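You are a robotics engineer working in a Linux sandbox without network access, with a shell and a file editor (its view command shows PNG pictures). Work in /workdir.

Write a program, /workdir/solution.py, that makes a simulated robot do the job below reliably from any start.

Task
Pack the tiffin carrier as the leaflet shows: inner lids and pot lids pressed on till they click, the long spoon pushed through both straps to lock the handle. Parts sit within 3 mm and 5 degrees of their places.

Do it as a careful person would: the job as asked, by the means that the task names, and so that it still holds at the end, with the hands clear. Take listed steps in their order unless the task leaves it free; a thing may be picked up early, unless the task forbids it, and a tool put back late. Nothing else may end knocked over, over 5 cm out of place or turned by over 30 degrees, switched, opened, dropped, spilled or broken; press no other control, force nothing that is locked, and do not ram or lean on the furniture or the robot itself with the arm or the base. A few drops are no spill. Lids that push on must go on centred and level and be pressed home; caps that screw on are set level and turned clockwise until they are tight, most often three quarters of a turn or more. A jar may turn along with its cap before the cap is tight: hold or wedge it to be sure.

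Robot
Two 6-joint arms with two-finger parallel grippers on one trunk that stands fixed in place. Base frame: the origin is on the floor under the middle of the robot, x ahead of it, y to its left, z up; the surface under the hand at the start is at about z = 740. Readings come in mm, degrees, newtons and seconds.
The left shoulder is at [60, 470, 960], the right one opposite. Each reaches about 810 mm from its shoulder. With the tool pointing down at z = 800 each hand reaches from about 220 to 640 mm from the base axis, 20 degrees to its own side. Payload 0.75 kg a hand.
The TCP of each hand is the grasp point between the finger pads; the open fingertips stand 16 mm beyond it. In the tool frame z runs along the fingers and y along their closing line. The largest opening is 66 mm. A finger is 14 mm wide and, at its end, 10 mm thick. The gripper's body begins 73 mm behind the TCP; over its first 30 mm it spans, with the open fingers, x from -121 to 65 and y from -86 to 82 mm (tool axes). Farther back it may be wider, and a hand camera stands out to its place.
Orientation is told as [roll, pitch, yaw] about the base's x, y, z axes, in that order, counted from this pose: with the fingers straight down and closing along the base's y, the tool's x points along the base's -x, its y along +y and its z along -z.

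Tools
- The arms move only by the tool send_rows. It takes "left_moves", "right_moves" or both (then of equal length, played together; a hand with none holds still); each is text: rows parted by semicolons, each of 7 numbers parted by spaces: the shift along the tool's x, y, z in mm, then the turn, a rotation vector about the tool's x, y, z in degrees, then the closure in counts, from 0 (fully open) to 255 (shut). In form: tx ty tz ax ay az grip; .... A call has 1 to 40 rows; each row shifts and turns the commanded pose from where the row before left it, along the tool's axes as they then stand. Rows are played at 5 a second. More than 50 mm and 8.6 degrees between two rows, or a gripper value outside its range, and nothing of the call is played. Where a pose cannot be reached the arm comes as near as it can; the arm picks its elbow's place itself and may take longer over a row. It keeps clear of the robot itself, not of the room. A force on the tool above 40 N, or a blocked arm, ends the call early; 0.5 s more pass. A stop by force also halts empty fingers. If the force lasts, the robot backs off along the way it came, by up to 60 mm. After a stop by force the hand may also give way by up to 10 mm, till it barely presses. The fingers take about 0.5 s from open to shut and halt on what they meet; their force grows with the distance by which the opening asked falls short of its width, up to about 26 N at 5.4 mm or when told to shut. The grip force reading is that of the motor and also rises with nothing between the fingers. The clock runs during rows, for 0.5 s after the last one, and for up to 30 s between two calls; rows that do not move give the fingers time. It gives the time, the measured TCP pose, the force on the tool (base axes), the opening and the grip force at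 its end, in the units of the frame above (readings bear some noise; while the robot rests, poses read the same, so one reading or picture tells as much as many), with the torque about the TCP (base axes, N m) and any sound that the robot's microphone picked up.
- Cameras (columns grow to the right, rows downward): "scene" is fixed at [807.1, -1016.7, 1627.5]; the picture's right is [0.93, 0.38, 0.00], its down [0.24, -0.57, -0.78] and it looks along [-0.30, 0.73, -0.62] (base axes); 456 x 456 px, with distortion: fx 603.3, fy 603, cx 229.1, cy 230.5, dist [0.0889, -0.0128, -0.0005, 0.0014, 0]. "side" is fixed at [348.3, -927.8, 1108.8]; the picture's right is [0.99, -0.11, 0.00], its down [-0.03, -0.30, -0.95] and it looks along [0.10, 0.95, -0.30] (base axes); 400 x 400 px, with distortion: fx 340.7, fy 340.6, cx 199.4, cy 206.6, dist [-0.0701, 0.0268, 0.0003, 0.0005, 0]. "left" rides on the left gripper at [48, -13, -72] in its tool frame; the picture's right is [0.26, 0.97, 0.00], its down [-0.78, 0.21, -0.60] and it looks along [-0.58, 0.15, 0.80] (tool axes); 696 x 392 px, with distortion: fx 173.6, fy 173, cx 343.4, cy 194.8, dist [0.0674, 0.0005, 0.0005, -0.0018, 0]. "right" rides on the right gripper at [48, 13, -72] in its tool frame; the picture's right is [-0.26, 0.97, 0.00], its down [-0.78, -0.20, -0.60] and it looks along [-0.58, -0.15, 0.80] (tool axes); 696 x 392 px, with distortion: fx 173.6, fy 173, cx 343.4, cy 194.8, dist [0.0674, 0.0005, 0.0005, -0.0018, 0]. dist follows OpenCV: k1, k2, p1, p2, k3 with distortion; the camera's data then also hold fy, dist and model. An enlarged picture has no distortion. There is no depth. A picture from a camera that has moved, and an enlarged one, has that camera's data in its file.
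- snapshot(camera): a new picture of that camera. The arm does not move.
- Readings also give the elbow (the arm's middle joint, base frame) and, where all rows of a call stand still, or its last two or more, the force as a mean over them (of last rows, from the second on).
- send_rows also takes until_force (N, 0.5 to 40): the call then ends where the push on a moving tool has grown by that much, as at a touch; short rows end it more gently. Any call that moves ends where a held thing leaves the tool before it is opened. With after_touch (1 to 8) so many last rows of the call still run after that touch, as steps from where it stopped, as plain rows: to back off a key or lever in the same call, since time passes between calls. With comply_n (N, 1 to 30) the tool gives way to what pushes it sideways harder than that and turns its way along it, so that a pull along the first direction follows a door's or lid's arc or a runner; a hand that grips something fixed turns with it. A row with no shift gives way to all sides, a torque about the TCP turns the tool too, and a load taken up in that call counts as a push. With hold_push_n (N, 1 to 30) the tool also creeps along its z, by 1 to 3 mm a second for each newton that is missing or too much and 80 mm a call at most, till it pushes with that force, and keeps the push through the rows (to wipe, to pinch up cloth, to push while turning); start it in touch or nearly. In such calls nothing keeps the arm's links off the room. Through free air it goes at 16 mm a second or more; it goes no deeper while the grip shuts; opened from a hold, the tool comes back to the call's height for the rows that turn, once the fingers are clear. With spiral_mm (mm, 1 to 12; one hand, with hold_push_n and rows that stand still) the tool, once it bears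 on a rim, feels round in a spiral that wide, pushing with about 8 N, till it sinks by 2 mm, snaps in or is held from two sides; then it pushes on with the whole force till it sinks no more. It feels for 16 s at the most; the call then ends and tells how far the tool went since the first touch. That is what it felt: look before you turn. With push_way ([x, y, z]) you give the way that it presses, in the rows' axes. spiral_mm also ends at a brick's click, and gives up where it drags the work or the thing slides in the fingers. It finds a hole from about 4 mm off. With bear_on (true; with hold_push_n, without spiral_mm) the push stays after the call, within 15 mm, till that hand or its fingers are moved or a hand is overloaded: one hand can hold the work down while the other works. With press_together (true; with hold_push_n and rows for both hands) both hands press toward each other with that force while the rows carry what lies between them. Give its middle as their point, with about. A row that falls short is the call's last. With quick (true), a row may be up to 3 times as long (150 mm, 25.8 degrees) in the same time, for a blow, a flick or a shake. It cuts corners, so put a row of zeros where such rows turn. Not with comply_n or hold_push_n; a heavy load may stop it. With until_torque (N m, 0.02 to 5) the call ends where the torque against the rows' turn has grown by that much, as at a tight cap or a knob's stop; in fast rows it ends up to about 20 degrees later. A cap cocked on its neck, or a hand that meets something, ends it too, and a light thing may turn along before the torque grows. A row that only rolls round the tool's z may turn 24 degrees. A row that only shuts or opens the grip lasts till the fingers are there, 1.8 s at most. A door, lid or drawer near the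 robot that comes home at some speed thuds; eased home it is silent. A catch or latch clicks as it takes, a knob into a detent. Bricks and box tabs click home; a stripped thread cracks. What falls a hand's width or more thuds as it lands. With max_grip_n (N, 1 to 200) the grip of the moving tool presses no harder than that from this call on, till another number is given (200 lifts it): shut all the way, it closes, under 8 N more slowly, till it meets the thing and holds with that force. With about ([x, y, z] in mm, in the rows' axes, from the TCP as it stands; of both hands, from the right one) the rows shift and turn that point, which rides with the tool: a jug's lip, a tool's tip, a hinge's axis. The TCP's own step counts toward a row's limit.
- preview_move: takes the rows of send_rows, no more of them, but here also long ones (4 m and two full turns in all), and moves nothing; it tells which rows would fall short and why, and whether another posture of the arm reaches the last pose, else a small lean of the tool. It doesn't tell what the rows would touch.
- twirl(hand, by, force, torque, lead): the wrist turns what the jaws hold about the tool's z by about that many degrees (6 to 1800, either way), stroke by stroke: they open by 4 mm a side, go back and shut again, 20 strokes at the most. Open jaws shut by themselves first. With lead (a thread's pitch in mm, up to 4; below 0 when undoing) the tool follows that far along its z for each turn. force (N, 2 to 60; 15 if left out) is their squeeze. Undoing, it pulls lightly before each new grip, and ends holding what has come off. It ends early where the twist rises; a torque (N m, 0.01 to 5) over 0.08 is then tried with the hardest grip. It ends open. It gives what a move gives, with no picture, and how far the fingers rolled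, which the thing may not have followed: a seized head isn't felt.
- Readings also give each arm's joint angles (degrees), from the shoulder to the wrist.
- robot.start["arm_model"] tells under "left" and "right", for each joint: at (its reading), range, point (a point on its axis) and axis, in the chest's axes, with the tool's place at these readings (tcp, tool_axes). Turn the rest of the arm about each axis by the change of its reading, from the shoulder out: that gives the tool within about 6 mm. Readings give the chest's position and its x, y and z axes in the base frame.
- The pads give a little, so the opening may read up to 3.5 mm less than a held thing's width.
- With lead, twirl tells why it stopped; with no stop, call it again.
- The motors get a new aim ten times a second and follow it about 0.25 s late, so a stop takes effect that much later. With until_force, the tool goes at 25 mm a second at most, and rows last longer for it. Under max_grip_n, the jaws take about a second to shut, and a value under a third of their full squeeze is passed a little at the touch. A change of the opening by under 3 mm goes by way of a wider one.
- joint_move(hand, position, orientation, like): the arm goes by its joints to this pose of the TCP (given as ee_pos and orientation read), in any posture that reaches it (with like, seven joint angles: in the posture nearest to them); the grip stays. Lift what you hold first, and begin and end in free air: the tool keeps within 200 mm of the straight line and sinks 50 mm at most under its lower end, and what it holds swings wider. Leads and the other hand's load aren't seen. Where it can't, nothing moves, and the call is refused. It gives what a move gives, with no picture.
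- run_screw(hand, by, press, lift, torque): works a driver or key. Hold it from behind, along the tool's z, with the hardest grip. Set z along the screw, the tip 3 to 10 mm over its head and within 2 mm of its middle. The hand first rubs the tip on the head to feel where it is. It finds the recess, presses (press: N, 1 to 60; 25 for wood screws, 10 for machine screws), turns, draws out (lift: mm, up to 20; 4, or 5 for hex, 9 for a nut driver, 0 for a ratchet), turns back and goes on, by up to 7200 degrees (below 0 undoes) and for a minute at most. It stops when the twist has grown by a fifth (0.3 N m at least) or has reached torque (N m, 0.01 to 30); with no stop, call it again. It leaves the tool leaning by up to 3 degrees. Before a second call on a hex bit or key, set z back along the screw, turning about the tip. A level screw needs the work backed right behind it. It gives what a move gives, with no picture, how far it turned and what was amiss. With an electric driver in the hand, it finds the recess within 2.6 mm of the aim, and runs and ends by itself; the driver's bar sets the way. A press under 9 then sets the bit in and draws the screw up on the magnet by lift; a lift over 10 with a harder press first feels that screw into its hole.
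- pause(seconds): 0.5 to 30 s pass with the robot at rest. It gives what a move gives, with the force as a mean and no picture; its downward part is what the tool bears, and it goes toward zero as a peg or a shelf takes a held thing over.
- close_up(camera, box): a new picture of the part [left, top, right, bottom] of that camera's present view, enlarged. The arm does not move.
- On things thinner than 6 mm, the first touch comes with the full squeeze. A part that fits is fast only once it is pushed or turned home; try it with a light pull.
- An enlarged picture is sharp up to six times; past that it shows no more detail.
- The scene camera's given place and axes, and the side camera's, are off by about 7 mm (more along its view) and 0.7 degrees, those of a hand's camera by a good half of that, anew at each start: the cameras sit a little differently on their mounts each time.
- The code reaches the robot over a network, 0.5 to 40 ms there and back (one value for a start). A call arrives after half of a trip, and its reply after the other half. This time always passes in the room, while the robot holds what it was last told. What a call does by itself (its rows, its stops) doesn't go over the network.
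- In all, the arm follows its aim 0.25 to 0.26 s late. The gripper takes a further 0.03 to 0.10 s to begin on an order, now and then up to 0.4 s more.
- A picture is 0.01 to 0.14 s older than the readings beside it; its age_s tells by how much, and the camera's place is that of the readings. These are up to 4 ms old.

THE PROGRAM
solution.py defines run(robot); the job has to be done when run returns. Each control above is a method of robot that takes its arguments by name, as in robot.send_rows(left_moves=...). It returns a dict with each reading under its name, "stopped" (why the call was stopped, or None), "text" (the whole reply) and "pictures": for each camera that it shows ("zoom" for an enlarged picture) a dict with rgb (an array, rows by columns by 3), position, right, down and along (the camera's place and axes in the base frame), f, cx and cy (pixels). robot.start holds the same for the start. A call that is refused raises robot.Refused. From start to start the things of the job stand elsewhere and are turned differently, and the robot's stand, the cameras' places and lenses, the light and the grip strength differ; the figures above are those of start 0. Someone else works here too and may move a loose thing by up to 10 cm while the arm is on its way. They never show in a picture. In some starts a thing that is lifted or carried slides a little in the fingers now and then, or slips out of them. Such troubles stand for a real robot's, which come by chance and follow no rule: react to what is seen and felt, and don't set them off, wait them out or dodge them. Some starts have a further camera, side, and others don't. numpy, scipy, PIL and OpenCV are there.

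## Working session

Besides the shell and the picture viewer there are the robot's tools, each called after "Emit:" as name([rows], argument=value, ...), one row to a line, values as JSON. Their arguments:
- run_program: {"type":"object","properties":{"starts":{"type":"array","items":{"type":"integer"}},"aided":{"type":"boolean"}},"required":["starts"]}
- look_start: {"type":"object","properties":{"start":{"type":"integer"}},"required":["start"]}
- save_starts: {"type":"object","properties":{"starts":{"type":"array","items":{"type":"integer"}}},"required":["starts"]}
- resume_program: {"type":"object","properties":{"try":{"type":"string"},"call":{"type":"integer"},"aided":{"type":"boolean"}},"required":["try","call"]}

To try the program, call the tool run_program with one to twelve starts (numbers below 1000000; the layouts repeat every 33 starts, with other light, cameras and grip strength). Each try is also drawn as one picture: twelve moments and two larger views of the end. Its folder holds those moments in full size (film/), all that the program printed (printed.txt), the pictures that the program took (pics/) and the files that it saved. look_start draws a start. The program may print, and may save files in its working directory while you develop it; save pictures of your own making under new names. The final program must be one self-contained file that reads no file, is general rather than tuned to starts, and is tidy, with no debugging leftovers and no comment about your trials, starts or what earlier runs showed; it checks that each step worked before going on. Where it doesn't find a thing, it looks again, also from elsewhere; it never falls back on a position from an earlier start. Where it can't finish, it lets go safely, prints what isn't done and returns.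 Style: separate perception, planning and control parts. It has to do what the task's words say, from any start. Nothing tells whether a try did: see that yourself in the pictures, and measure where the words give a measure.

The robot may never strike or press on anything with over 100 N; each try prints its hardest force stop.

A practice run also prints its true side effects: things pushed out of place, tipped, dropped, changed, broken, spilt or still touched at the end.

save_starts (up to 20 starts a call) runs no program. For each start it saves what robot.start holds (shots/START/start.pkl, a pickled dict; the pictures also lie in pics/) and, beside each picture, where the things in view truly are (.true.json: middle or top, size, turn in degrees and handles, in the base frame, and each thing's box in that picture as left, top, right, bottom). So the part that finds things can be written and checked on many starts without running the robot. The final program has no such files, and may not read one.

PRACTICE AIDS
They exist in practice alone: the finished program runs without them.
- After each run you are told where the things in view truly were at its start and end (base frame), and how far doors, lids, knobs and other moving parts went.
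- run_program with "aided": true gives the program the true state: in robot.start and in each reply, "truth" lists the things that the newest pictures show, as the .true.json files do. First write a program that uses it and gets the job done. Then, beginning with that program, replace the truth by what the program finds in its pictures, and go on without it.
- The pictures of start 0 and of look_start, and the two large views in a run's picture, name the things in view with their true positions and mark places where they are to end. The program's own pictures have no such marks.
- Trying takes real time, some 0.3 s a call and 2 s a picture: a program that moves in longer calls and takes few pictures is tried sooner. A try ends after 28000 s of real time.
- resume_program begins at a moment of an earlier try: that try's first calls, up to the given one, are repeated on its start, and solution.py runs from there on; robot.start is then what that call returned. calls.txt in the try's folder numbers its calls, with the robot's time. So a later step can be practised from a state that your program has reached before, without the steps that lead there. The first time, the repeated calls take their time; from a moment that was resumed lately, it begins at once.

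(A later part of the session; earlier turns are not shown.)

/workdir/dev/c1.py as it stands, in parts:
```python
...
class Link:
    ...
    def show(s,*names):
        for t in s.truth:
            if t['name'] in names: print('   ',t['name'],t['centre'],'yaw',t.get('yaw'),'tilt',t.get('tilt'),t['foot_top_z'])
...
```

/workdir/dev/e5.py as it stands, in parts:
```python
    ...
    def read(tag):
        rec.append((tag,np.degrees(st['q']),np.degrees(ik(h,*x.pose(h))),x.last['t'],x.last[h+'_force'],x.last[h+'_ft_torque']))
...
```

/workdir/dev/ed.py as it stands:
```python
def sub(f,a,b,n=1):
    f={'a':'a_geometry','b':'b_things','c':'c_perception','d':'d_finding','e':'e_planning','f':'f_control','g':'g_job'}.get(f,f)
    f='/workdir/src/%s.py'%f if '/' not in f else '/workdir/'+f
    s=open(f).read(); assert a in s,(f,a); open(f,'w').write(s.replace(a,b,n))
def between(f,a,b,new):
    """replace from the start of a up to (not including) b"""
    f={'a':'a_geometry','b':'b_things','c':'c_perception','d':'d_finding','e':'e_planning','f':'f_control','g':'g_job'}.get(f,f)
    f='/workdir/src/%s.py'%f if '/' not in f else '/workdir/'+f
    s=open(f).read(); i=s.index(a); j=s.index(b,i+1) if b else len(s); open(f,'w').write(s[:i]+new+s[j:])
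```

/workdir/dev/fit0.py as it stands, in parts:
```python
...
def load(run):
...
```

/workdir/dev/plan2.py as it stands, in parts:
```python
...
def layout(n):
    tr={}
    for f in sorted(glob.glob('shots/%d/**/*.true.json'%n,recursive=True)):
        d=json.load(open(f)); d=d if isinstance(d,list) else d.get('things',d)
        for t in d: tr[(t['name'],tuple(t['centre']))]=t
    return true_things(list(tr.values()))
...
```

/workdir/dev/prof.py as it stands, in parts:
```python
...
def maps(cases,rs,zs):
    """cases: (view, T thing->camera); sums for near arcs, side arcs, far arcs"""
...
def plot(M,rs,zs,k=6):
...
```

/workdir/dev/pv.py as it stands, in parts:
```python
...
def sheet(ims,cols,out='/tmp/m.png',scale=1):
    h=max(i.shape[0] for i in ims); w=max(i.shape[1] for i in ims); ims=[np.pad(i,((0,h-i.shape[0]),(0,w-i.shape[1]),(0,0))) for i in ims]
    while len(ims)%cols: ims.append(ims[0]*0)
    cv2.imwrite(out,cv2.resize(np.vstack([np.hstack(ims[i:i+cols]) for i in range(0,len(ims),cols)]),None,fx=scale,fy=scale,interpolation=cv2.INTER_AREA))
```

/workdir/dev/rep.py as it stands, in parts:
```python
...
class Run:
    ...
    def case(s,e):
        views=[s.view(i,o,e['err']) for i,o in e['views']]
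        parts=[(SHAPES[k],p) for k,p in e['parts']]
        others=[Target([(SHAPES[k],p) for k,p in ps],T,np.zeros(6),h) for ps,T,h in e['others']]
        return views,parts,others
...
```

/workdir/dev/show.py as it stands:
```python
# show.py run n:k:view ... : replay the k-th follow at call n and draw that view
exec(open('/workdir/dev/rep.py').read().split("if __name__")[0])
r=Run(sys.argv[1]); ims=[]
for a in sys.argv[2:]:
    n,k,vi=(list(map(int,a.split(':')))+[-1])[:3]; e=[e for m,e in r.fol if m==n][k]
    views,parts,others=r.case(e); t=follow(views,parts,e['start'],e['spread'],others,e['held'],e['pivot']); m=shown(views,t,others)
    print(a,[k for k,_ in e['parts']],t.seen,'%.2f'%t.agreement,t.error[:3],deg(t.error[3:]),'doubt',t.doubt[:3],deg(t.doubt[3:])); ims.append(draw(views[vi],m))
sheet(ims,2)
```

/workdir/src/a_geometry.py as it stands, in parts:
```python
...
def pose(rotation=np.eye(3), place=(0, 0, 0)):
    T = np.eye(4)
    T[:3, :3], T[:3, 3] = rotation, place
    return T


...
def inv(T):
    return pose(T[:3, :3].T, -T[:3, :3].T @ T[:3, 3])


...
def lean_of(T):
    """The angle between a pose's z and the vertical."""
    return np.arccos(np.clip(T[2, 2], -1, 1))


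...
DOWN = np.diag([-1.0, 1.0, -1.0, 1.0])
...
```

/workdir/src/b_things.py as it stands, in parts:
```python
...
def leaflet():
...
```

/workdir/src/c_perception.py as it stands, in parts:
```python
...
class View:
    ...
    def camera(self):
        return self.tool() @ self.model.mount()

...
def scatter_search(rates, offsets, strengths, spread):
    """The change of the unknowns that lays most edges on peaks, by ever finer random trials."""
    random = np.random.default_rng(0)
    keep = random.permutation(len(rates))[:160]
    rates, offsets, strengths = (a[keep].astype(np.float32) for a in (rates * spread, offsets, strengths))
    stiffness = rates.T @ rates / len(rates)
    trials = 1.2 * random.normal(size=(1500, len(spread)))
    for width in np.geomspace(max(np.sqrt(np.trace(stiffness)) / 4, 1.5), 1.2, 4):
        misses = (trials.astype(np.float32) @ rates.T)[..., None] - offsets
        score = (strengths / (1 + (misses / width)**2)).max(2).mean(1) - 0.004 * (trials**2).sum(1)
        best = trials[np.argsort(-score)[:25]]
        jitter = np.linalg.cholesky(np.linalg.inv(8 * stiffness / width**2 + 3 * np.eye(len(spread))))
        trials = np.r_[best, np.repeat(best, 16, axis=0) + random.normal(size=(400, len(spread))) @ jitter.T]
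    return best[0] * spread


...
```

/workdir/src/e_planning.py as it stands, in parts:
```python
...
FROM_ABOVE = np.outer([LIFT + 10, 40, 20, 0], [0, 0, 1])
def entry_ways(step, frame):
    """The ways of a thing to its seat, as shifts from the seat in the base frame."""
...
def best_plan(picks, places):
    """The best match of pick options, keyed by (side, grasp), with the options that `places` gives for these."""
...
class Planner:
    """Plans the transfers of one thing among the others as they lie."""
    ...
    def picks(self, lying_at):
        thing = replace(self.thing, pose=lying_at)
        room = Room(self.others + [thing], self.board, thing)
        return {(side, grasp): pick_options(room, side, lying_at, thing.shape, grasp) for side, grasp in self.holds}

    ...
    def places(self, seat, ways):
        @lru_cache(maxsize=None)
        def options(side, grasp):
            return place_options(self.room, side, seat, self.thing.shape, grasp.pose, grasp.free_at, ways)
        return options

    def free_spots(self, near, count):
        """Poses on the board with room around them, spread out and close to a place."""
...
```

```bash
cd /workdir && cat > dev/lg.sh <<'E'
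#!/bin/bash
# lg.sh run 'from pattern' lines
grep -v -E "^\S+ \S+     [a-z]" /workdir/runs/$1/log.txt | grep -m1 -A${3:-400} -E "$2" | cut -c1-210 | sed 's/  */ /g'
E
chmod +x dev/lg.sh; dev/lg.sh 021_start0 "pick inner" 14; echo ...; dev/lg.sh 021_start0 "pick cashew"
```

```text
[113 179] == pick inner lid left rating 23 tilt 30 heading -165>178 
[125 195] glide (0.7 -0.7 0.6)
[126 196] grasp: seen-survey (-1.5 -0.7 -0.0) tool err (1.8 1.9 0.3) width 14.5 54/100 100/100
[129 199] lifted hand(2.4 -0.5 0.4)(-0.7 -3.7 0.1) lean 4.1/0 w 14.5 35/100
[132 204] align rel (-125.6 5.6 36.6) ERR(0.4 1.6 0.1) hand(0.2 -0.1 0.1)(0.3 0.5 0.0) lean 1.5/4 fr (413.8 16.3 751.3) 0.3 -92.1 70/100 280/78 138/93
[135 207] align rel (-36.4 0.0 39.2) ERR(-1.4 2.0 2.7) hand(0.2 -0.1 -0.1)(0.2 0.3 0.0) lean 0.7/4 fr (415.9 15.6 749.9) 0.3 -90.8 70/100 249/83 146/92
[140 212] align rel (0.6 -0.2 15.8) ERR(-0.4 0.8 3.3) hand(-0.0 -0.1 0.0)(0.3 0.4 0.0) lean 0.6/3 fr (414.9 15.8 750.2) 0.1 -90.4 70/94 221/99 171/98
[143 215] glide (-0.8 -0.7 -0.1)
[144 217] !! None snap
[144 217] bear 5 n1 (-0.7 0.1 2.4) F (0.4 0.1 15.7)
[145 218] bear 2 n1 (-0.4 -0.9 4.0) F (-2.7 3.6 -3.3)
[152 223] inspect True (-0.6 -1.4 1.5) 1.7 TRUE(1.9 -0.3 0.5) tilt 0 frame (415.0 20.0) -90.0 636/83 198/85
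[152 223] == pick rasam tier left rating 32 tilt 9 heading -45>-90 
[164 242] glide (0.7 -1.0 0.0)
[165 243] grasp: seen-survey (-0.5 0.1 1.4) tool err (-1.6 1.0 -0.1) width 4.0 149/98 287/98
...
[279 389] == pick cashew pot right rating 24 tilt 21 heading -30>6 
[292 411] glide (1.5 0.8 -0.1)
[293 412] grasp: seen-survey (0.8 1.1 -0.6) tool err (-1.5 1.7 0.7) width 3.6 64/100 105/100
[296 415] lifted hand(6.4 3.8 -0.9)(4.4 -2.9 -0.7) lean 5.2/6 w 3.1 20/95
[299 421] MISHAP the carrier is not where it was 40/100 FAIL462/44
[299 421] put down at (437.8 -174.5 750.0)
[304 430] glide (-0.5 -0.5 -0.5)
[305 432] bear 5 n1 (-0.5 0.6 1.9) F (-1.7 -0.6 15.0)
[415 654] survey missing ['frame'] board (462.3 16.1) l(0.5 -0.7 0.3 -2.9 -1.5 -1.2)(2.9 -0.0 -3.4) r(-0.3 -0.1 0.4 -0.6 0.3 -3.7)(2.1 7.6 -1.6)
[415 654] == pick cashew pot right rating 24 tilt 22 heading 0>6 
[426 696] glide (0.1 -0.9 -0.3)
[427 697] grasp: seen-survey (-0.2 0.8 1.6) tool err (-1.7 -0.3 0.4) width 3.7 FAIL5800/9 FAIL5894/10 FAIL5990/10 FAIL5864/10 64/100 109/99
[430 700] lifted hand(1.8 6.0 0.6)(5.4 0.7 -3.7) lean 5.6/7 w 3.4 21/100
[433 705] align rel (-131.7 -0.3 63.0) ERR(-3.6 2.7 4.5) hand(0.1 0.2 -0.2)(1.0 -0.2 0.2) lean 1.2/2 fr (417.0 16.1 749.8) 0.5 -89.3 42/100 FAIL448/46
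[436 708] align rel (-34.0 -1.6 63.4) ERR(-2.5 0.4 3.9) hand(-0.7 -1.3 0.4)(-1.4 0.2 0.2) lean 1.3/2 fr (415.7 16.1 751.2) 0.2 -89.5 42/95 399/68
[441 714] align rel (1.5 2.6 10.6) ERR(-2.3 3.4 2.1) hand(0.7 2.0 -0.6)(1.9 -0.2 -0.5) lean 2.2/3 fr (415.9 14.5 752.2) 0.2 -91.4 44/93 205/82
[444 717] glide (0.5 0.2 0.7)
[445 719] bear 5 n1 (-0.9 0.9 1.4) F (-0.3 1.8 12.3)
[452 725] inspect True (1.2 2.0 0.2) 0.4 TRUE(1.0 0.2 -0.4) tilt 0 frame (415.0 20.0) -90.0 716/65 146/91
[452 725] == pick spice pot right rating 22 tilt 30 heading 75>90 
[464 741] glide (0.1 -0.4 -0.9)
[465 742] grasp: seen-survey (-0.8 0.5 1.4) tool err (-0.8 -1.3 0.5) width 3.8 64/100 114/100
[468 746] lifted hand(0.0 0.0 0.0)(0.0 0.0 0.0) lean 0.6/1 w 3.8 FAIL16/100
[471 750] align rel (-128.6 0.4 61.6) ERR(-0.1 -1.6 1.1) hand(-3.1 3.5 0.0)(2.0 3.1 -1.5) lean 3.3/6 fr (414.7 16.0 753.3) 0.2 -91.0 36/94 455/74
[474 753] align rel (-33.9 -2.7 65.6) ERR(-1.1 -2.6 1.1) hand(-0.8 0.0 -0.1)(0.3 1.3 0.1) lean 1.4/3 fr (415.1 15.6 752.6) 0.2 -90.1 38/97 230/95
[479 759] align rel (1.2 -0.1 18.3) ERR(-0.5 -2.3 1.8) hand(-0.3 -0.1 -0.0)(-0.1 0.5 0.0) lean 0.1/1 fr (414.2 14.6 752.3) 0.2 -89.9 38/97 141/87
[482 762] glide (-0.0 -1.1 -0.4)
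[483 764] bear 5 n1 (1.1 -0.4 1.0) F (0.8 1.9 12.8)
[490 770] inspect True (-0.8 1.5 -0.2) 0.4 TRUE(-1.0 -0.4 -0.6) tilt 0 frame (415.0 20.0) -90.0 487/91 256/100
[490 770] == pick pot lid right rating 20 tilt 15 heading 75>90 
[502 786] glide (-1.0 1.3 -1.5)
[503 787] grasp: seen-survey (-1.2 0.7 0.3) tool err (-0.6 1.1 1.7) width 12.7 66/100 128/100
[506 790] lifted hand(-1.7 -0.3 0.1)(0.0 1.4 -0.0) lean 1.1/1 w 12.7 34/100
[509 794] align rel (-128.5 -2.2 43.2) ERR(-0.5 0.8 0.2) hand(-0.1 0.0 0.3)(0.2 -0.5 0.0) lean 0.8/1 fr (415.1 16.0 752.6) 0.2 -89.7 68/100 794/67 78/98
[512 797] align rel (-32.3 0.7 45.5) ERR(-1.3 0.7 1.5) hand(-0.1 -0.0 0.2)(0.2 -0.2 -0.0) lean 0.6/0 fr (415.3 15.1 751.7) 0.1 -89.5 68/100 479/77 40/87
[517 803] align rel (-0.6 0.7 10.8) ERR(-1.6 0.7 1.8) hand(0.2 0.6 0.3)(0.0 -0.1 0.0) lean 0.4/0 fr (416.0 14.5 751.2) 0.3 -88.8 28/96 495/67 FAIL10/60
[520 805] glide (-1.2 0.1 0.2)
[521 807] bear 5 n1 (-1.5 1.2 4.8) F (1.5 4.1 13.5)
[522 810] bear 5 n9 (-1.8 0.5 4.3) F (5.6 7.8 8.5)
[523 812] bear 5 n9 (-2.0 0.2 3.9) F (5.8 7.7 8.1)
[524 816] bear 5 n9 (-1.8 -0.8 3.3) F (4.7 6.7 5.8)
[525 818] !! None snap
[525 818] bear 9 n1 (-1.9 -1.7 1.8) F (6.0 6.3 16.6)
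[526 820] bear 2 n1 (-2.4 -2.2 2.5) F (-6.7 -6.4 -10.5)
[533 825] inspect False (1.1 -0.1 0.0) 2.6 TRUE(1.2 -1.2 -1.0) tilt 0 frame (417.0 17.0) -93.0 1181/68 176/91
[533 825] == pick pot lid left rating 26 tilt 27 heading -64>-77 again
[541 844] inspect True (1.3 0.7 -0.7) 0.8 TRUE(1.1 0.1 -1.0) tilt 0 frame (417.0 17.0) -93.0 28/100 94/100 191/73 95/100
[541 844] == pick pot lid right rating 26 tilt 0 heading -90>73 
[554 867] glide (-0.7 0.4 -0.2)
[555 868] grasp: seen-survey (-0.3 -1.3 0.5) tool err (0.5 -0.3 0.4) width 12.7 66/100 124/100
[558 872] lifted hand(-0.2 -0.4 0.4)(-0.2 0.5 -0.1) lean 30.2/30 w 12.7 35/100
[561 880] align rel (-124.3 3.2 38.6) ERR(-1.3 0.2 0.6) hand(0.2 0.2 0.2)(0.2 -0.2 0.0) lean 1.3/1 fr (417.2 13.6 752.7) 0.2 -93.6 70/100 692/67 128/94
[564 883] align rel (-32.4 0.6 44.2) ERR(-0.4 -0.4 0.2) hand(0.0 -0.1 -0.1)(-0.1 -0.2 0.0) lean 0.3/0 fr (417.7 13.5 752.5) 0.3 -92.4 70/100 359/81 90/100
[569 888] align rel (0.9 1.9 17.6) ERR(-0.1 -0.1 0.6) hand(-0.0 -0.3 -0.0)(-0.7 0.2 0.0) lean 1.4/0 fr (416.8 13.2 752.5) 0.2 -92.9 70/100 275/75 70/100
[572 890] glide (-1.5 0.1 -0.3)
[573 893] !! None snap
[573 893] bear 5 n1 (0.3 0.1 -0.5) F (1.2 1.3 11.1)
[574 894] bear 2 n1 (0.1 -0.6 -0.2) F (-1.9 -1.8 -2.3)
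[581 899] inspect True (0.4 1.7 -0.7) 1.3 TRUE(0.1 0.4 -1.1) tilt 0 frame (417.0 17.0) -93.0 728/71 254/91
[581 899] == pick carrier lid left rating 26 tilt 40 heading -75>-94 
[594 919] glide (-0.5 -1.2 0.5)
[595 920] grasp: seen-survey (1.1 0.4 2.5) tool err (-1.1 -0.9 0.9) width 26.6 106/72 205/71
[598 924] lifted hand(-0.5 -0.6 1.0)(1.0 0.5 -1.0) lean 1.1/0 w 26.6 71/69
[602 937] align rel (-128.9 10.5 20.4) ERR(0.9 -0.1 -2.6) hand(-0.5 -0.2 -2.7)(-0.8 2.3 0.2) lean 1.3/2 fr (417.7 13.6 752.8) 0.0 -93.9 148/71 FAIL580/56
[605 940] align rel (-34.9 2.0 18.7) ERR(1.7 -1.1 -1.3) hand(-0.0 -0.2 -0.1)(-0.3 0.0 0.1) lean 0.3/2 fr (416.9 13.9 752.3) 0.0 -92.8 150/73 165/69
[610 944] align rel (0.3 0.4 16.3) ERR(2.0 -2.5 -0.7) hand(0.0 0.2 -0.0)(0.3 0.4 0.1) lean 0.9/2 fr (416.3 14.3 751.5) 0.2 -93.1 140/60 176/86
[613 947] glide (-1.0 0.6 -2.0)
[614 949] bear 5 n1 (-1.3 -0.9 -1.7) F (1.9 -0.6 11.9)
[621 954] inspect True (0.8 -2.3 -1.8) 2.0 TRUE(-1.7 -3.7 -1.0) tilt 0 frame (417.0 17.0) -93.0 FAIL470/59 322/70
[621 954] == pick handle right rating 27 tilt 42 heading -74>103 
[634 974] glide (-0.5 0.6 0.7)
[635 975] grasp: seen-survey (-2.4 -7.1 -3.5) tool err (0.1 -0.8 -0.4) width 15.1 157/91 301/91
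[638 979] lifted hand(1.0 -1.1 1.4)(-2.1 -0.5 -0.5) lean 2.7/2 w 15.1 74/93
[642 990] align rel (0.4 -0.3 43.2) ERR(2.2 -0.4 -3.8) hand(1.0 -0.8 1.0)(-0.1 0.0 -0.1) lean 0.6/0 fr (417.2 15.5 754.4) 0.8 -93.2 144/93 198/78
[645 991] align rel (0.9 -0.5 31.4) ERR(2.5 0.5 -3.6) hand(0.2 -0.1 0.1)(-0.0 0.0 -0.1) lean 0.8/1 fr (417.2 14.8 754.3) 0.0 -93.5 144/93 188/69
[648 993] glide (0.1 -0.5 4.1)
[649 994] bear 0 n1 (-0.7 -0.8 0.7) F (0.9 0.4 3.7)
[650 998] bear 5 n1 (-0.1 0.5 16.4) F (0.7 1.6 20.0)
[651 1000] bear 5 n9 (-1.2 -1.0 16.4) F (0.3 0.1 15.3)
[652 1003] bear 5 n9 (-2.3 -1.9 16.5) F (1.9 1.0 14.1)
[653 1007] bear 5 n9 (-1.2 -1.7 16.4) F (2.7 4.2 14.1)
[658 1011] !! None thud
[660 1011] end cpu 411
```

```bash
cd /workdir && dev/lg.sh 021_start3 "pick pot lid" 36; echo; dev/lg.sh 021_start4 "pick rice" 22; echo ...; dev/lg.sh 021_start4 "pick cashew" 3;  dev/lg.sh 021_start4 "pick pot lid" 40 | tail -22
```

```text
[359 500] == pick pot lid right rating 21 tilt 22 heading 90>88 
[371 515] glide (1.0 -0.3 -0.0)
[372 516] grasp: seen-survey (-0.6 1.0 0.3) tool err (-0.6 -1.6 -0.3) width 12.4 66/100 131/100
[375 519] lifted hand(1.5 0.1 0.4)(0.5 -1.2 -0.1) lean 1.3/1 w 12.4 34/100
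[378 523] align rel (-124.6 2.2 44.9) ERR(0.4 -0.8 -0.1) hand(-0.1 -0.1 0.1)(0.2 0.3 -0.0) lean 0.4/0 fr (417.8 18.4 752.8) 0.4 -91.6 68/100 805/65 78/92
[381 526] align rel (-35.5 0.1 43.7) ERR(-1.5 -0.9 0.7) hand(-0.0 0.1 0.0)(0.3 0.2 -0.0) lean 0.2/1 fr (418.3 18.0 751.8) 0.4 -90.2 68/100 408/69 62/85
[386 531] align rel (-2.3 -0.5 14.7) ERR(-3.3 -0.5 2.7) hand(0.0 0.3 0.2)(0.2 0.2 0.0) lean 0.4/1 fr (418.2 17.7 749.9) 0.6 -85.3 30/100 400/70 FAIL12/33
[389 534] glide (2.7 -2.2 0.6)
[390 536] bear 5 n1 (4.2 -2.0 5.5) F (0.3 -0.3 15.2)
[391 538] bear 5 n9 (3.8 -2.4 5.1) F (5.8 3.8 11.4)
[392 541] bear 5 n9 (3.6 -3.1 4.9) F (2.0 0.6 9.2)
[393 546] bear 5 n9 (3.5 -3.9 4.6) F (5.2 3.7 11.4)
[394 547] bear 9 n1 (3.5 -4.2 4.5) F (3.2 1.2 21.2)
[395 548] bear 13 n1 (3.4 -4.4 4.3) F (3.9 1.8 26.4)
[396 549] bear 17 n1 (2.8 -5.5 1.9) F (9.0 8.3 31.7)
[397 551] bear 21 n1 (2.7 -5.6 1.5) F (6.2 5.6 35.4)
[398 552] !! stopped in row 4 (right hand): the force on the tool passed its limit at 40 N (the readings are from after the stop); the commanded pose is now the measured one None
[398 552] MISHAP stopped in row 4 (right hand): the force on the tool passed its limit at 40 N (the readings are from after the stop); the commanded pose is now the measured one 
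[399 556] put down at (465.7 -167.5 750.0)
[402 562] !! stopped in row 6 (right hand): the force on the tool passed its limit at 40 N (the readings are from after the stop); the commanded pose is now the measured one None
[402 562] MISHAP stopped in row 6 (right hand): the force on the tool passed its limit at 40 N (the readings are from after the stop); the commanded pose is now the measured one 31/100
[403 563] put down at (535.3 -214.7 750.0)
[408 570] glide (-1.4 3.8 -1.5)
[409 571] bear 5 n1 (-1.5 3.5 1.2) F (1.4 -3.6 17.6)
[519 794] survey missing ['frame'] board (464.4 23.3) l(-0.4 -0.2 -0.4 3.0 0.7 -0.8)(-1.9 1.0 -6.4) r(0.6 -0.0 -0.2 -0.7 -1.9 -1.7)(-2.9 3.4 2.0)
[519 794] == pick pot lid right rating 21 tilt 22 heading 60>95 
[530 835] glide (0.7 -0.5 0.2)
[531 836] grasp: seen-survey (-0.6 0.8 0.8) tool err (-4.0 -0.5 0.7) width 12.2 FAIL7475/16 FAIL7271/15 FAIL7523/15 FAIL7360/16 66/100 129/100
[534 840] lifted hand(1.7 1.9 1.0)(1.3 -1.6 0.7) lean 1.8/1 w 12.2 35/100
[537 844] MISHAP the carrier is not where it was 80/100 FAIL882/7
[537 844] put down at (522.9 -83.6 750.0)
[538 853] MISHAP the pot lid is not in the fingers 
[538 853] end cpu 417

[37 58] == pick rice tier right rating 4 tilt 39 heading 29>60 
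[48 100] glide (-0.8 0.2 -1.5)
[49 101] grasp: seen-survey (1.3 -0.8 1.2) tool err (1.4 -0.1 1.0) width 3.8 147/93 273/87
[51 105] !! stopped in row 9 (right hand): the arm was blocked; the commanded pose is now the measured one None
[51 105] MISHAP stopped in row 9 (right hand): the arm was blocked; the commanded pose is now the measured one 
[52 107] put down at (622.2 -190.4 750.0)
[53 108] !! stopped in row 4 (right hand): the arm was blocked; the commanded pose is now the measured one None
[53 108] MISHAP stopped in row 4 (right hand): the arm was blocked; the commanded pose is now the measured one 
[53 108] put down at (622.2 -190.4 750.0)
[58 115] glide (0.8 0.1 -0.9)
[59 117] bear 5 n1 (0.3 -0.2 2.0) F (-2.7 -1.6 9.0)
[97 175] survey missing [] board (517.8 121.2) l(1.1 -0.2 0.2 -3.1 -2.2 0.5)(-5.7 6.4 4.0) r(-0.9 -0.3 0.2 2.4 -2.4 0.1)(0.7 0.9 2.9)
[97 175] == pick rice tier right rating 6 tilt 39 heading 0>60 
[108 207] glide (0.5 0.2 0.0)
[109 208] grasp: seen-survey (0.9 0.1 0.9) tool err (-1.6 0.3 0.9) width 3.5 103/66 1753/85 161/91 300/81
[112 212] lifted hand(4.4 4.4 -2.9)(3.6 -1.3 -0.4) lean 3.8/3 w 3.6 102/65
[115 217] align rel (-128.2 -1.2 73.7) ERR(-1.2 0.7 2.7) hand(-0.0 0.3 -0.7)(0.0 0.4 -0.3) lean 0.6/1 fr (473.2 119.4 750.0) 0.1 -93.3 204/79 29/100
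[118 220] align rel (-35.3 -0.7 65.9) ERR(-0.3 -0.7 1.9) hand(-0.1 -0.3 -0.2)(-0.2 0.1 0.1) lean 0.4/0 fr (473.1 120.6 750.6) 0.0 -92.1 206/76 44/88
[123 226] align rel (-1.2 -0.1 16.5) ERR(-1.2 -0.1 1.5) hand(0.2 0.6 -0.2)(0.6 -0.2 -0.1) lean 0.7/1 fr (474.7 120.4 750.9) 0.1 -90.9 210/72 60/90
[126 228] glide (-0.3 -1.2 -3.2)
[127 231] bear 5 n1 (-0.4 0.5 1.6) F (-3.0 -4.9 9.1)
[128 234] bear 5 n9 (-0.3 0.1 1.6) F (-2.5 -4.6 2.9)
[129 236] bear 5 n9 (-0.3 0.9 1.6) F (3.7 4.5 4.4)
...
[333 493] == pick cashew pot right rating 32 tilt 14 heading 15>35 
[346 519] glide (0.5 -0.2 -0.5)
[347 520] grasp: seen-survey (0.4 -0.3 1.8) tool err (-2.5 -0.5 0.5) width 3.8 64/100 110/100
[350 523] lifted hand(3.1 -5.3 1.2)(-8.2 0.9 0.8) lean 8.8/9 w 3.3 26/100
[564 851] == pick pot lid left rating 28 tilt 21 heading -56>-57 again
[571 861] inspect False (-4.0 -1.0 4.1) 4.4 TRUE(-2.2 -0.6 -1.1) tilt 0 frame (466.0 118.0) -88.0 FAIL8/100 74/98 122/79 74/94
[576 866] glide (0.3 0.4 -0.4)
[577 866] grasp: seen-survey (-0.8 1.6 3.2) tool err (0.8 0.3 1.8) width 12.6 
[581 869] align rel (0.6 2.1 16.2) ERR(1.6 2.1 5.2) hand(0.7 1.4 -0.2)(-0.2 0.1 0.1) lean 0.7/4 fr (474.2 119.4 752.3) 0.1 -88.1 74/100 185/83 FAIL52/36
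[584 872] glide (-0.5 -1.3 -1.0)
[591 878] inspect False (-0.3 1.0 4.9) 5.2 TRUE(1.6 1.8 -1.0) tilt 0 frame (466.0 118.0) -88.0 672/74 202/76
[591 878] == pick pot lid left rating 29 tilt 22 heading -55>-57 again
[598 889] inspect False (-0.5 1.5 5.2) 5.5 TRUE(1.9 2.7 -1.1) tilt 0 frame (466.0 118.0) -88.0 FAIL0/0 66/100 129/74 66/100
[603 894] glide (0.7 -0.9 0.7)
[604 895] grasp: seen-survey (0.8 0.1 0.2) tool err (-1.4 -0.4 0.4) width 12.6 
[608 898] align rel (1.0 2.1 14.2) ERR(2.0 2.1 5.2) hand(0.4 0.6 -0.9)(-0.5 -0.1 0.1) lean 0.7/5 fr (474.0 119.0 752.2) 0.3 -87.8 82/100 177/83 FAIL48/41
[611 901] glide (-0.2 -0.2 1.0)
[618 906] inspect False (-1.5 1.3 6.5) 5.4 TRUE(1.9 1.9 -1.1) tilt 0 frame (466.0 118.0) -88.0 668/76 208/64
[618 906] == pick pot lid left rating 29 tilt 19 heading -53>-57 again
[626 924] inspect False (-1.7 1.0 6.5) 7.0 TRUE(2.7 2.4 -1.2) tilt 0 frame (466.0 118.0) -88.0 FAIL0/0 66/100 114/77 66/90
[631 929] glide (-0.6 -0.5 -2.1)
[632 930] grasp: seen-survey (0.4 0.3 0.2) tool err (0.5 -0.6 3.3) width 12.7 
[636 933] align rel (0.1 1.8 14.1) ERR(2.1 1.8 6.1) hand(0.4 0.7 -1.1)(-0.5 -0.4 0.2) lean 0.9/7 fr (474.2 119.3 752.3) 0.9 -87.4 78/89 180/83 FAIL46/45
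[639 936] glide (-0.3 -0.0 -0.2)
[646 941] inspect False (-1.1 1.9 5.4) 4.5 TRUE(1.3 2.5 -1.0) tilt 0 frame (466.0 118.0) -88.0 663/73 200/73
[646 941] == pick pot lid left rating 29 tilt 20 heading -52>-57 again
```

```bash
cd /workdir && python3 - <<'E'
exec(open('/workdir/dev/ed.py').read())
sub('c','stiffness = rates.T @ rates / len(rates)\n','stiffness = rates.T.astype(float) @ rates / len(rates)\n')
E
python3 dev/show.py 021_start0 299:1:0 441:1:1 441:0:1 610:0:1 610:1:0 645:1:0
```

```text
299:1:0 ['tier', 'tier', 'tier', 'tier', 'inner lid', 'inner lid', 'frame'] 462 0.44 [ 0.5 -1.6  2.5] [ 0.  -0.   0.4] doubt [0.4 0.9 0.8] [0.2 0.2 1.1]
441:1:1 ['tier', 'tier', 'tier', 'tier', 'inner lid', 'inner lid', 'frame'] 205 0.82 [ 0.4 -0.5  2.2] [ 0.1 -0.2 -1.8] doubt [0.2 0.1 0.2] [0.1 0.2 0.6]
441:0:1 ['pot'] 44 0.93 [ 0.6  0.8 -0.4] [ 1.9 -0.2 -0.5] doubt [1.  1.  1.1] [1.1 1.5 1.9]
610:0:1 ['carrier lid'] 140 0.61 [0.3 0.  0. ] [0.3 0.4 0.1] doubt [0.2 0.4 0.2] [0.6 0.4 2. ]
610:1:0 ['tier', 'tier', 'tier', 'tier', 'inner lid', 'inner lid', 'frame', 'pot lid', 'pot lid', 'pot', 'pot'] 176 0.87 [0.3 0.5 1.5] [-0.5  0.2 -0.3] doubt [0.2 0.1 0.2] [0.2 0.1 0.1]
645:1:0 ['tier', 'tier', 'tier', 'tier', 'inner lid', 'inner lid', 'frame', 'carrier lid', 'pot lid', 'pot lid', 'pot', 'pot'] 188 0.69 [-0.4 -0.3  4.3] [-0.2  0.7 -0.2] doubt [0.6 0.2 0.7] [0.3 0.3 0.4]
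```

View /tmp/m.png

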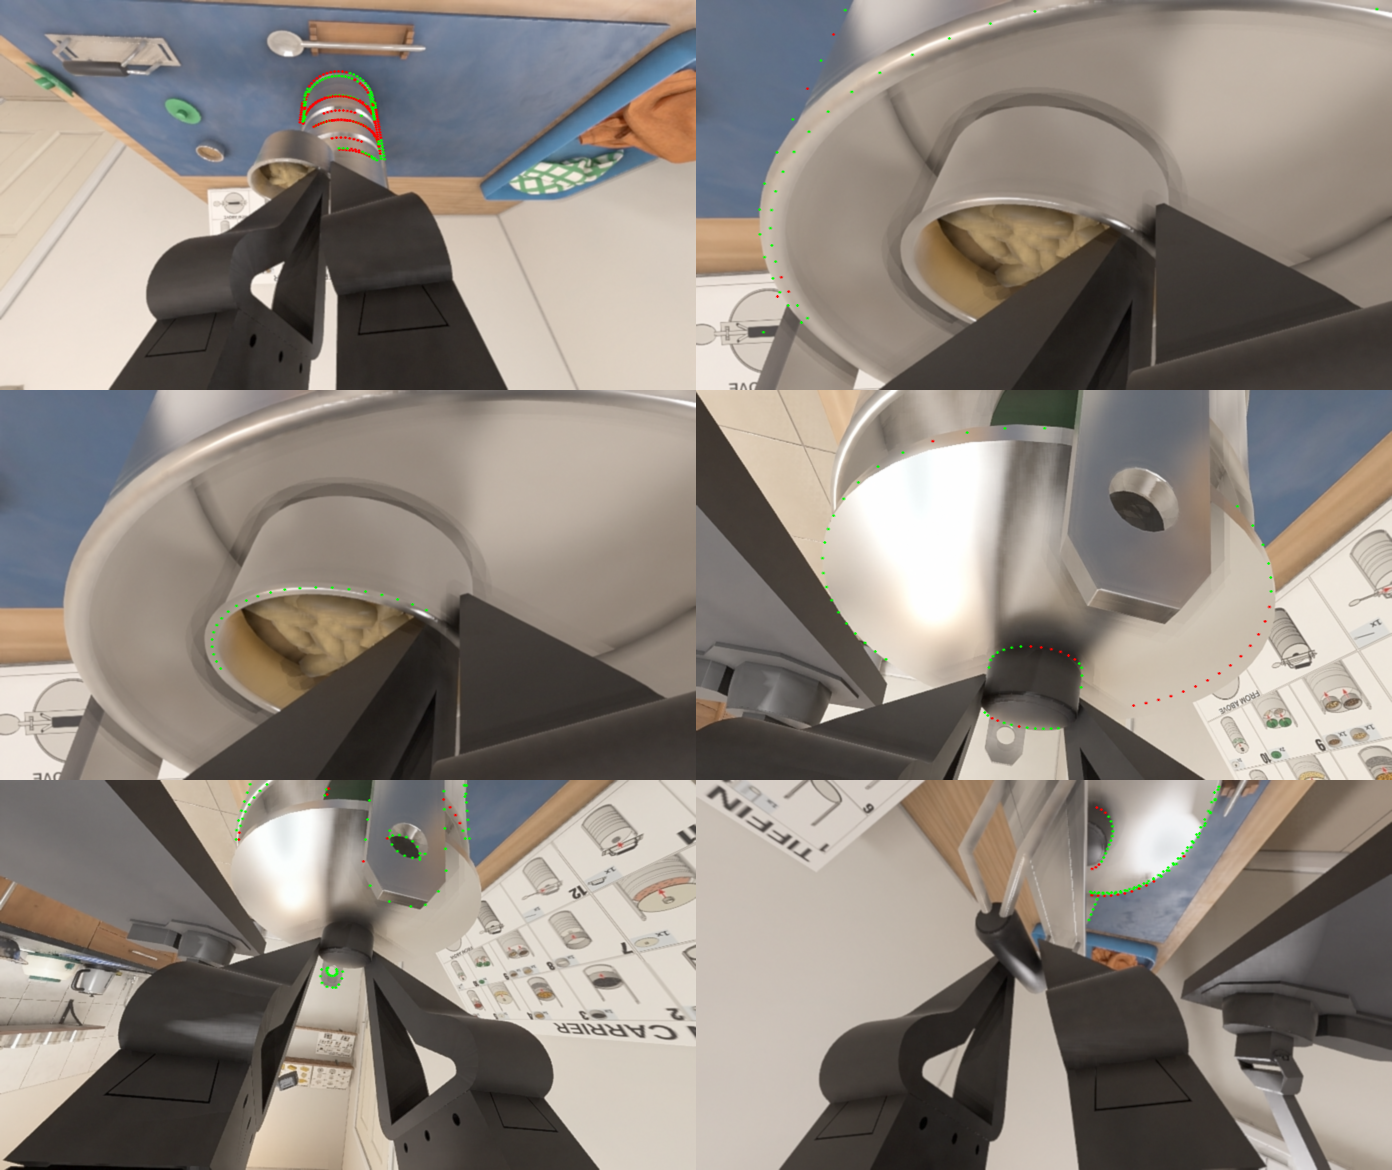

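```bash
cd /workdir
python3 - <<'E'
__name__='x'
exec(open('/workdir/dev/plan2.py').read())
ev=pickle.load(open('runs/021_start4/events.pkl','rb'))
for k,n,e in ev:
    if k=='pic' and 40<n<60: print(n,e['read']['right_ee_pos'],e['read']['right_joint angles'],e['read']['right_force'],e['read']['right_orientation'])
things,B=layout(4); fr=[t for t in things if t.kind=='frame'][0]; st=leaflet()[0]
th=[t for t in things if t.name=='rice tier'][0]; P=Planner(things,B,th); on=P.places(fr.pose@st.seat,entry_ways(st,fr.pose)); pk=P.picks(th.pose)
for (s,g),o in pk.items():
    if o.ratings.max()>-50: print(s,round(deg(lean_of(g.pose@DOWN))),round(g.cost,1),o.ratings.max().round(1),on(s,g).ratings.max().round(1))
for spot in P.free_spots(fr.place,12):
    a=best_plan(pk,P.places(spot,[FROM_ABOVE])); b=best_plan(P.picks(spot),on); print(spot[:2,3],round(a.rating),b.side,round(b.rating))
E
```

```text
41 [528.2, -15.8, 860.8] [47.7, 46.1, 0.0, 64.4, -20.2, 36.2, 28.2] [-3.6, -3.8, 1.4] [-3.3, -36.7, 33.3]
43 [555.9, -1.1, 826.2] [46.9, 55.3, 0.0, 54.0, -20.8, 35.5, 28.0] [-5.1, -4.3, 1.0] [-3.5, -38.5, 33.2]
55 [619.4, -131.9, 867.3] [39.2, 50.6, 0.0, 55.7, -36.8, 49.8, 59.5] [3.7, 2.4, -6.0] [-3.7, -39.8, -0.7]
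right 30 4.5 9.7 -99.0
right 30 4.5 12.2 -99.0
right 30 1.4 14.2 -99.0
right 30 1.4 12.0 -99.0
right 40 4.8 15.3 -99.0
right 40 4.8 12.5 -0.6
[614.5 -35.8] 25 right 5
[591.3 -95.7] 29 right 6
[ 602.9 -155.6] 28 right 6
```

```bash
cd /workdir && cat > /tmp/p3.py <<'E'
exec(open('/workdir/dev/prof.py').read().split("\nif __name__")[0])
runs=[Run(n) for n in ['021_start0','021_start3','021_start4','021_start18']]
def cases(kind):
    out=[]
    for r in runs:
        for n,e in r.fol:
            if [k for k,_ in e['parts']]==[kind] and e['out'] is not None and not e['held'] and len(e['views'])==2 and e['out'][2,3]<760 and np.allclose(e['spread'][:2],4) and lean_of(e['out'])<.05:
                print(kind,e['out'][2,3].round(1),end='; ')
                for v in r.case(e)[0]: out.append((v,inv(v.camera())@e['out']))
    return out
ims=[]
c=cases('pot'); rs=np.arange(18,28.1,.25)
for zs in (np.arange(20,28.1,.25),np.arange(-2,6.1,.25)):
    M,n=maps(c,rs,zs); print(n); ims+=plot(M[:5],rs,zs)
c=cases('pot lid'); zs=np.arange(-1,9.1,.25); M,n=maps(c,rs,zs); print(n); ims+=plot(M[:5],rs,zs)
sheet(ims,5)
E
python3 /tmp/p3.py
```

```text
pot 751.5; pot 751.9; pot 751.5; pot 751.6; pot 752.0; pot 752.3; pot 752.5; pot 752.1; pot 752.4; pot 752.7; pot 753.0; [  0. 248. 417. 336. 324.   0.]
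[  0. 141. 524. 423. 463.   0.]
pot lid 751.9; pot lid 751.9; pot lid 752.0; pot lid 752.5; pot lid 752.9; pot lid 752.2; [  0.   9. 343. 270. 238.   0.]
```

View /tmp/m.png

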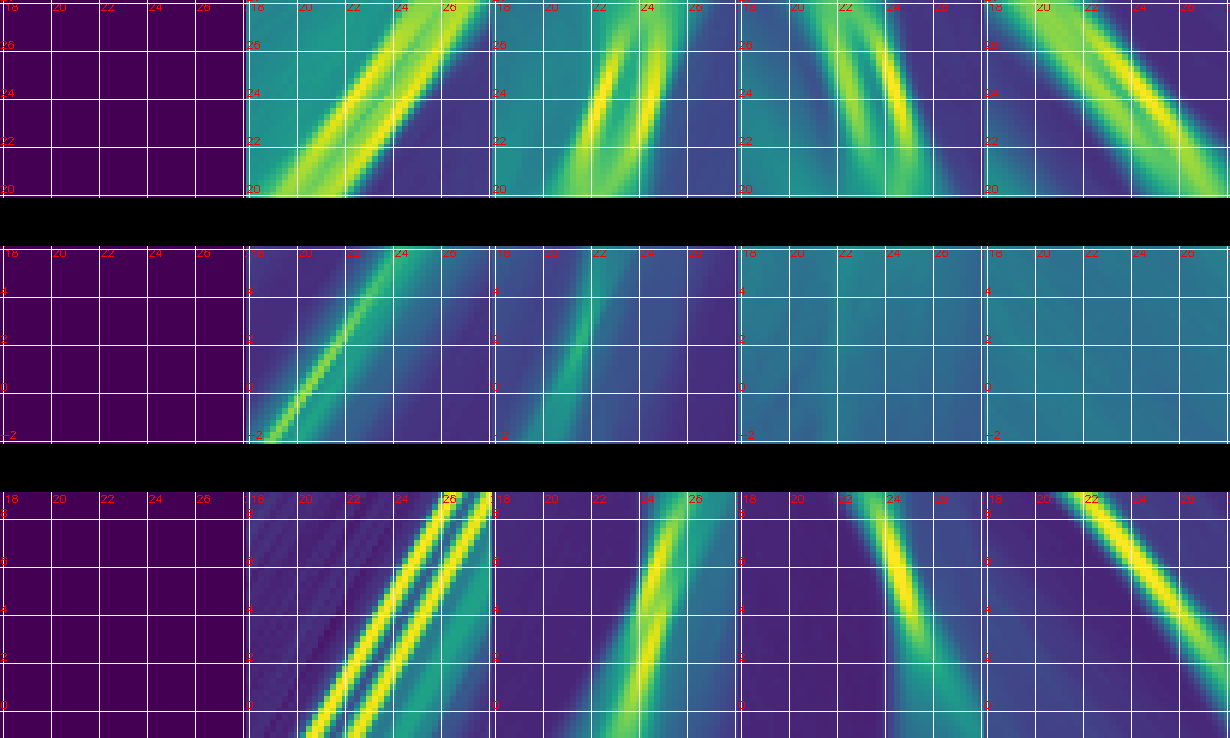

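```bash
cd /workdir && python3 - <<'E'
exec(open('/workdir/dev/rep.py').read().split('if __name__')[0])
print([(n,e['parts'][0][0]) for n,e in Run('021_start0').fol if n>580 and not e['held'] and len(e['parts'])==1])
E
python3 dev/show.py 021_start0 589:0:1 621:1:1 629:0:0 629:0:1; cp /tmp/m.png /tmp/a.png; python3 dev/show.py 021_start4 591:1:1 598:3:1; python3 -c "
import cv2,numpy as np
cv2.imwrite('/tmp/m.png',np.vstack([cv2.imread('/tmp/a.png'),cv2.imread('/tmp/m.png')]))"
```

```text
[(581, 'pot lid'), (587, 'carrier lid'), (589, 'carrier lid'), (621, 'carrier lid'), (627, 'handle'), (629, 'handle')]
589:0:1 ['carrier lid'] 205 0.72 [ 0.  -0.1  0.2] [0.1 0.1 0. ] doubt [0.2 0.2 0.2] [0.2 0.2 0. ]
621:1:1 ['carrier lid'] 322 0.70 [-0.8  0.5 -0.2] [-1.6  0.1  0. ] doubt [0.1 0.2 0.2] [0.2 0.3 0. ]
629:0:0 ['handle'] 301 0.91 [-3.5 -0.1  0. ] [-0.2 -1.3 -0.7] doubt [0.5 0.2 0.3] [0.2 0.2 0.2]
629:0:1 ['handle'] 301 0.91 [-3.5 -0.1  0. ] [-0.2 -1.3 -0.7] doubt [0.5 0.2 0.3] [0.2 0.2 0.2]
591:1:1 ['pot lid'] 202 0.77 [ 1.4  0.3 -1.1] [-1.4  4.7  0. ] doubt [0.2 0.1 0.2] [0.7 0.7 0. ]Traceback (most recent call last):
  File "/workdir/dev/show.py", line 5, in <module>
    n,k,vi=(list(map(int,a.split(':')))+[-1])[:3]; e=[e for m,e in r.fol if m==n][k]
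                                                     ~~~~~~~~~~~~~~~~~~~~~~~~~~~~^^^
IndexError: list index out of range
```

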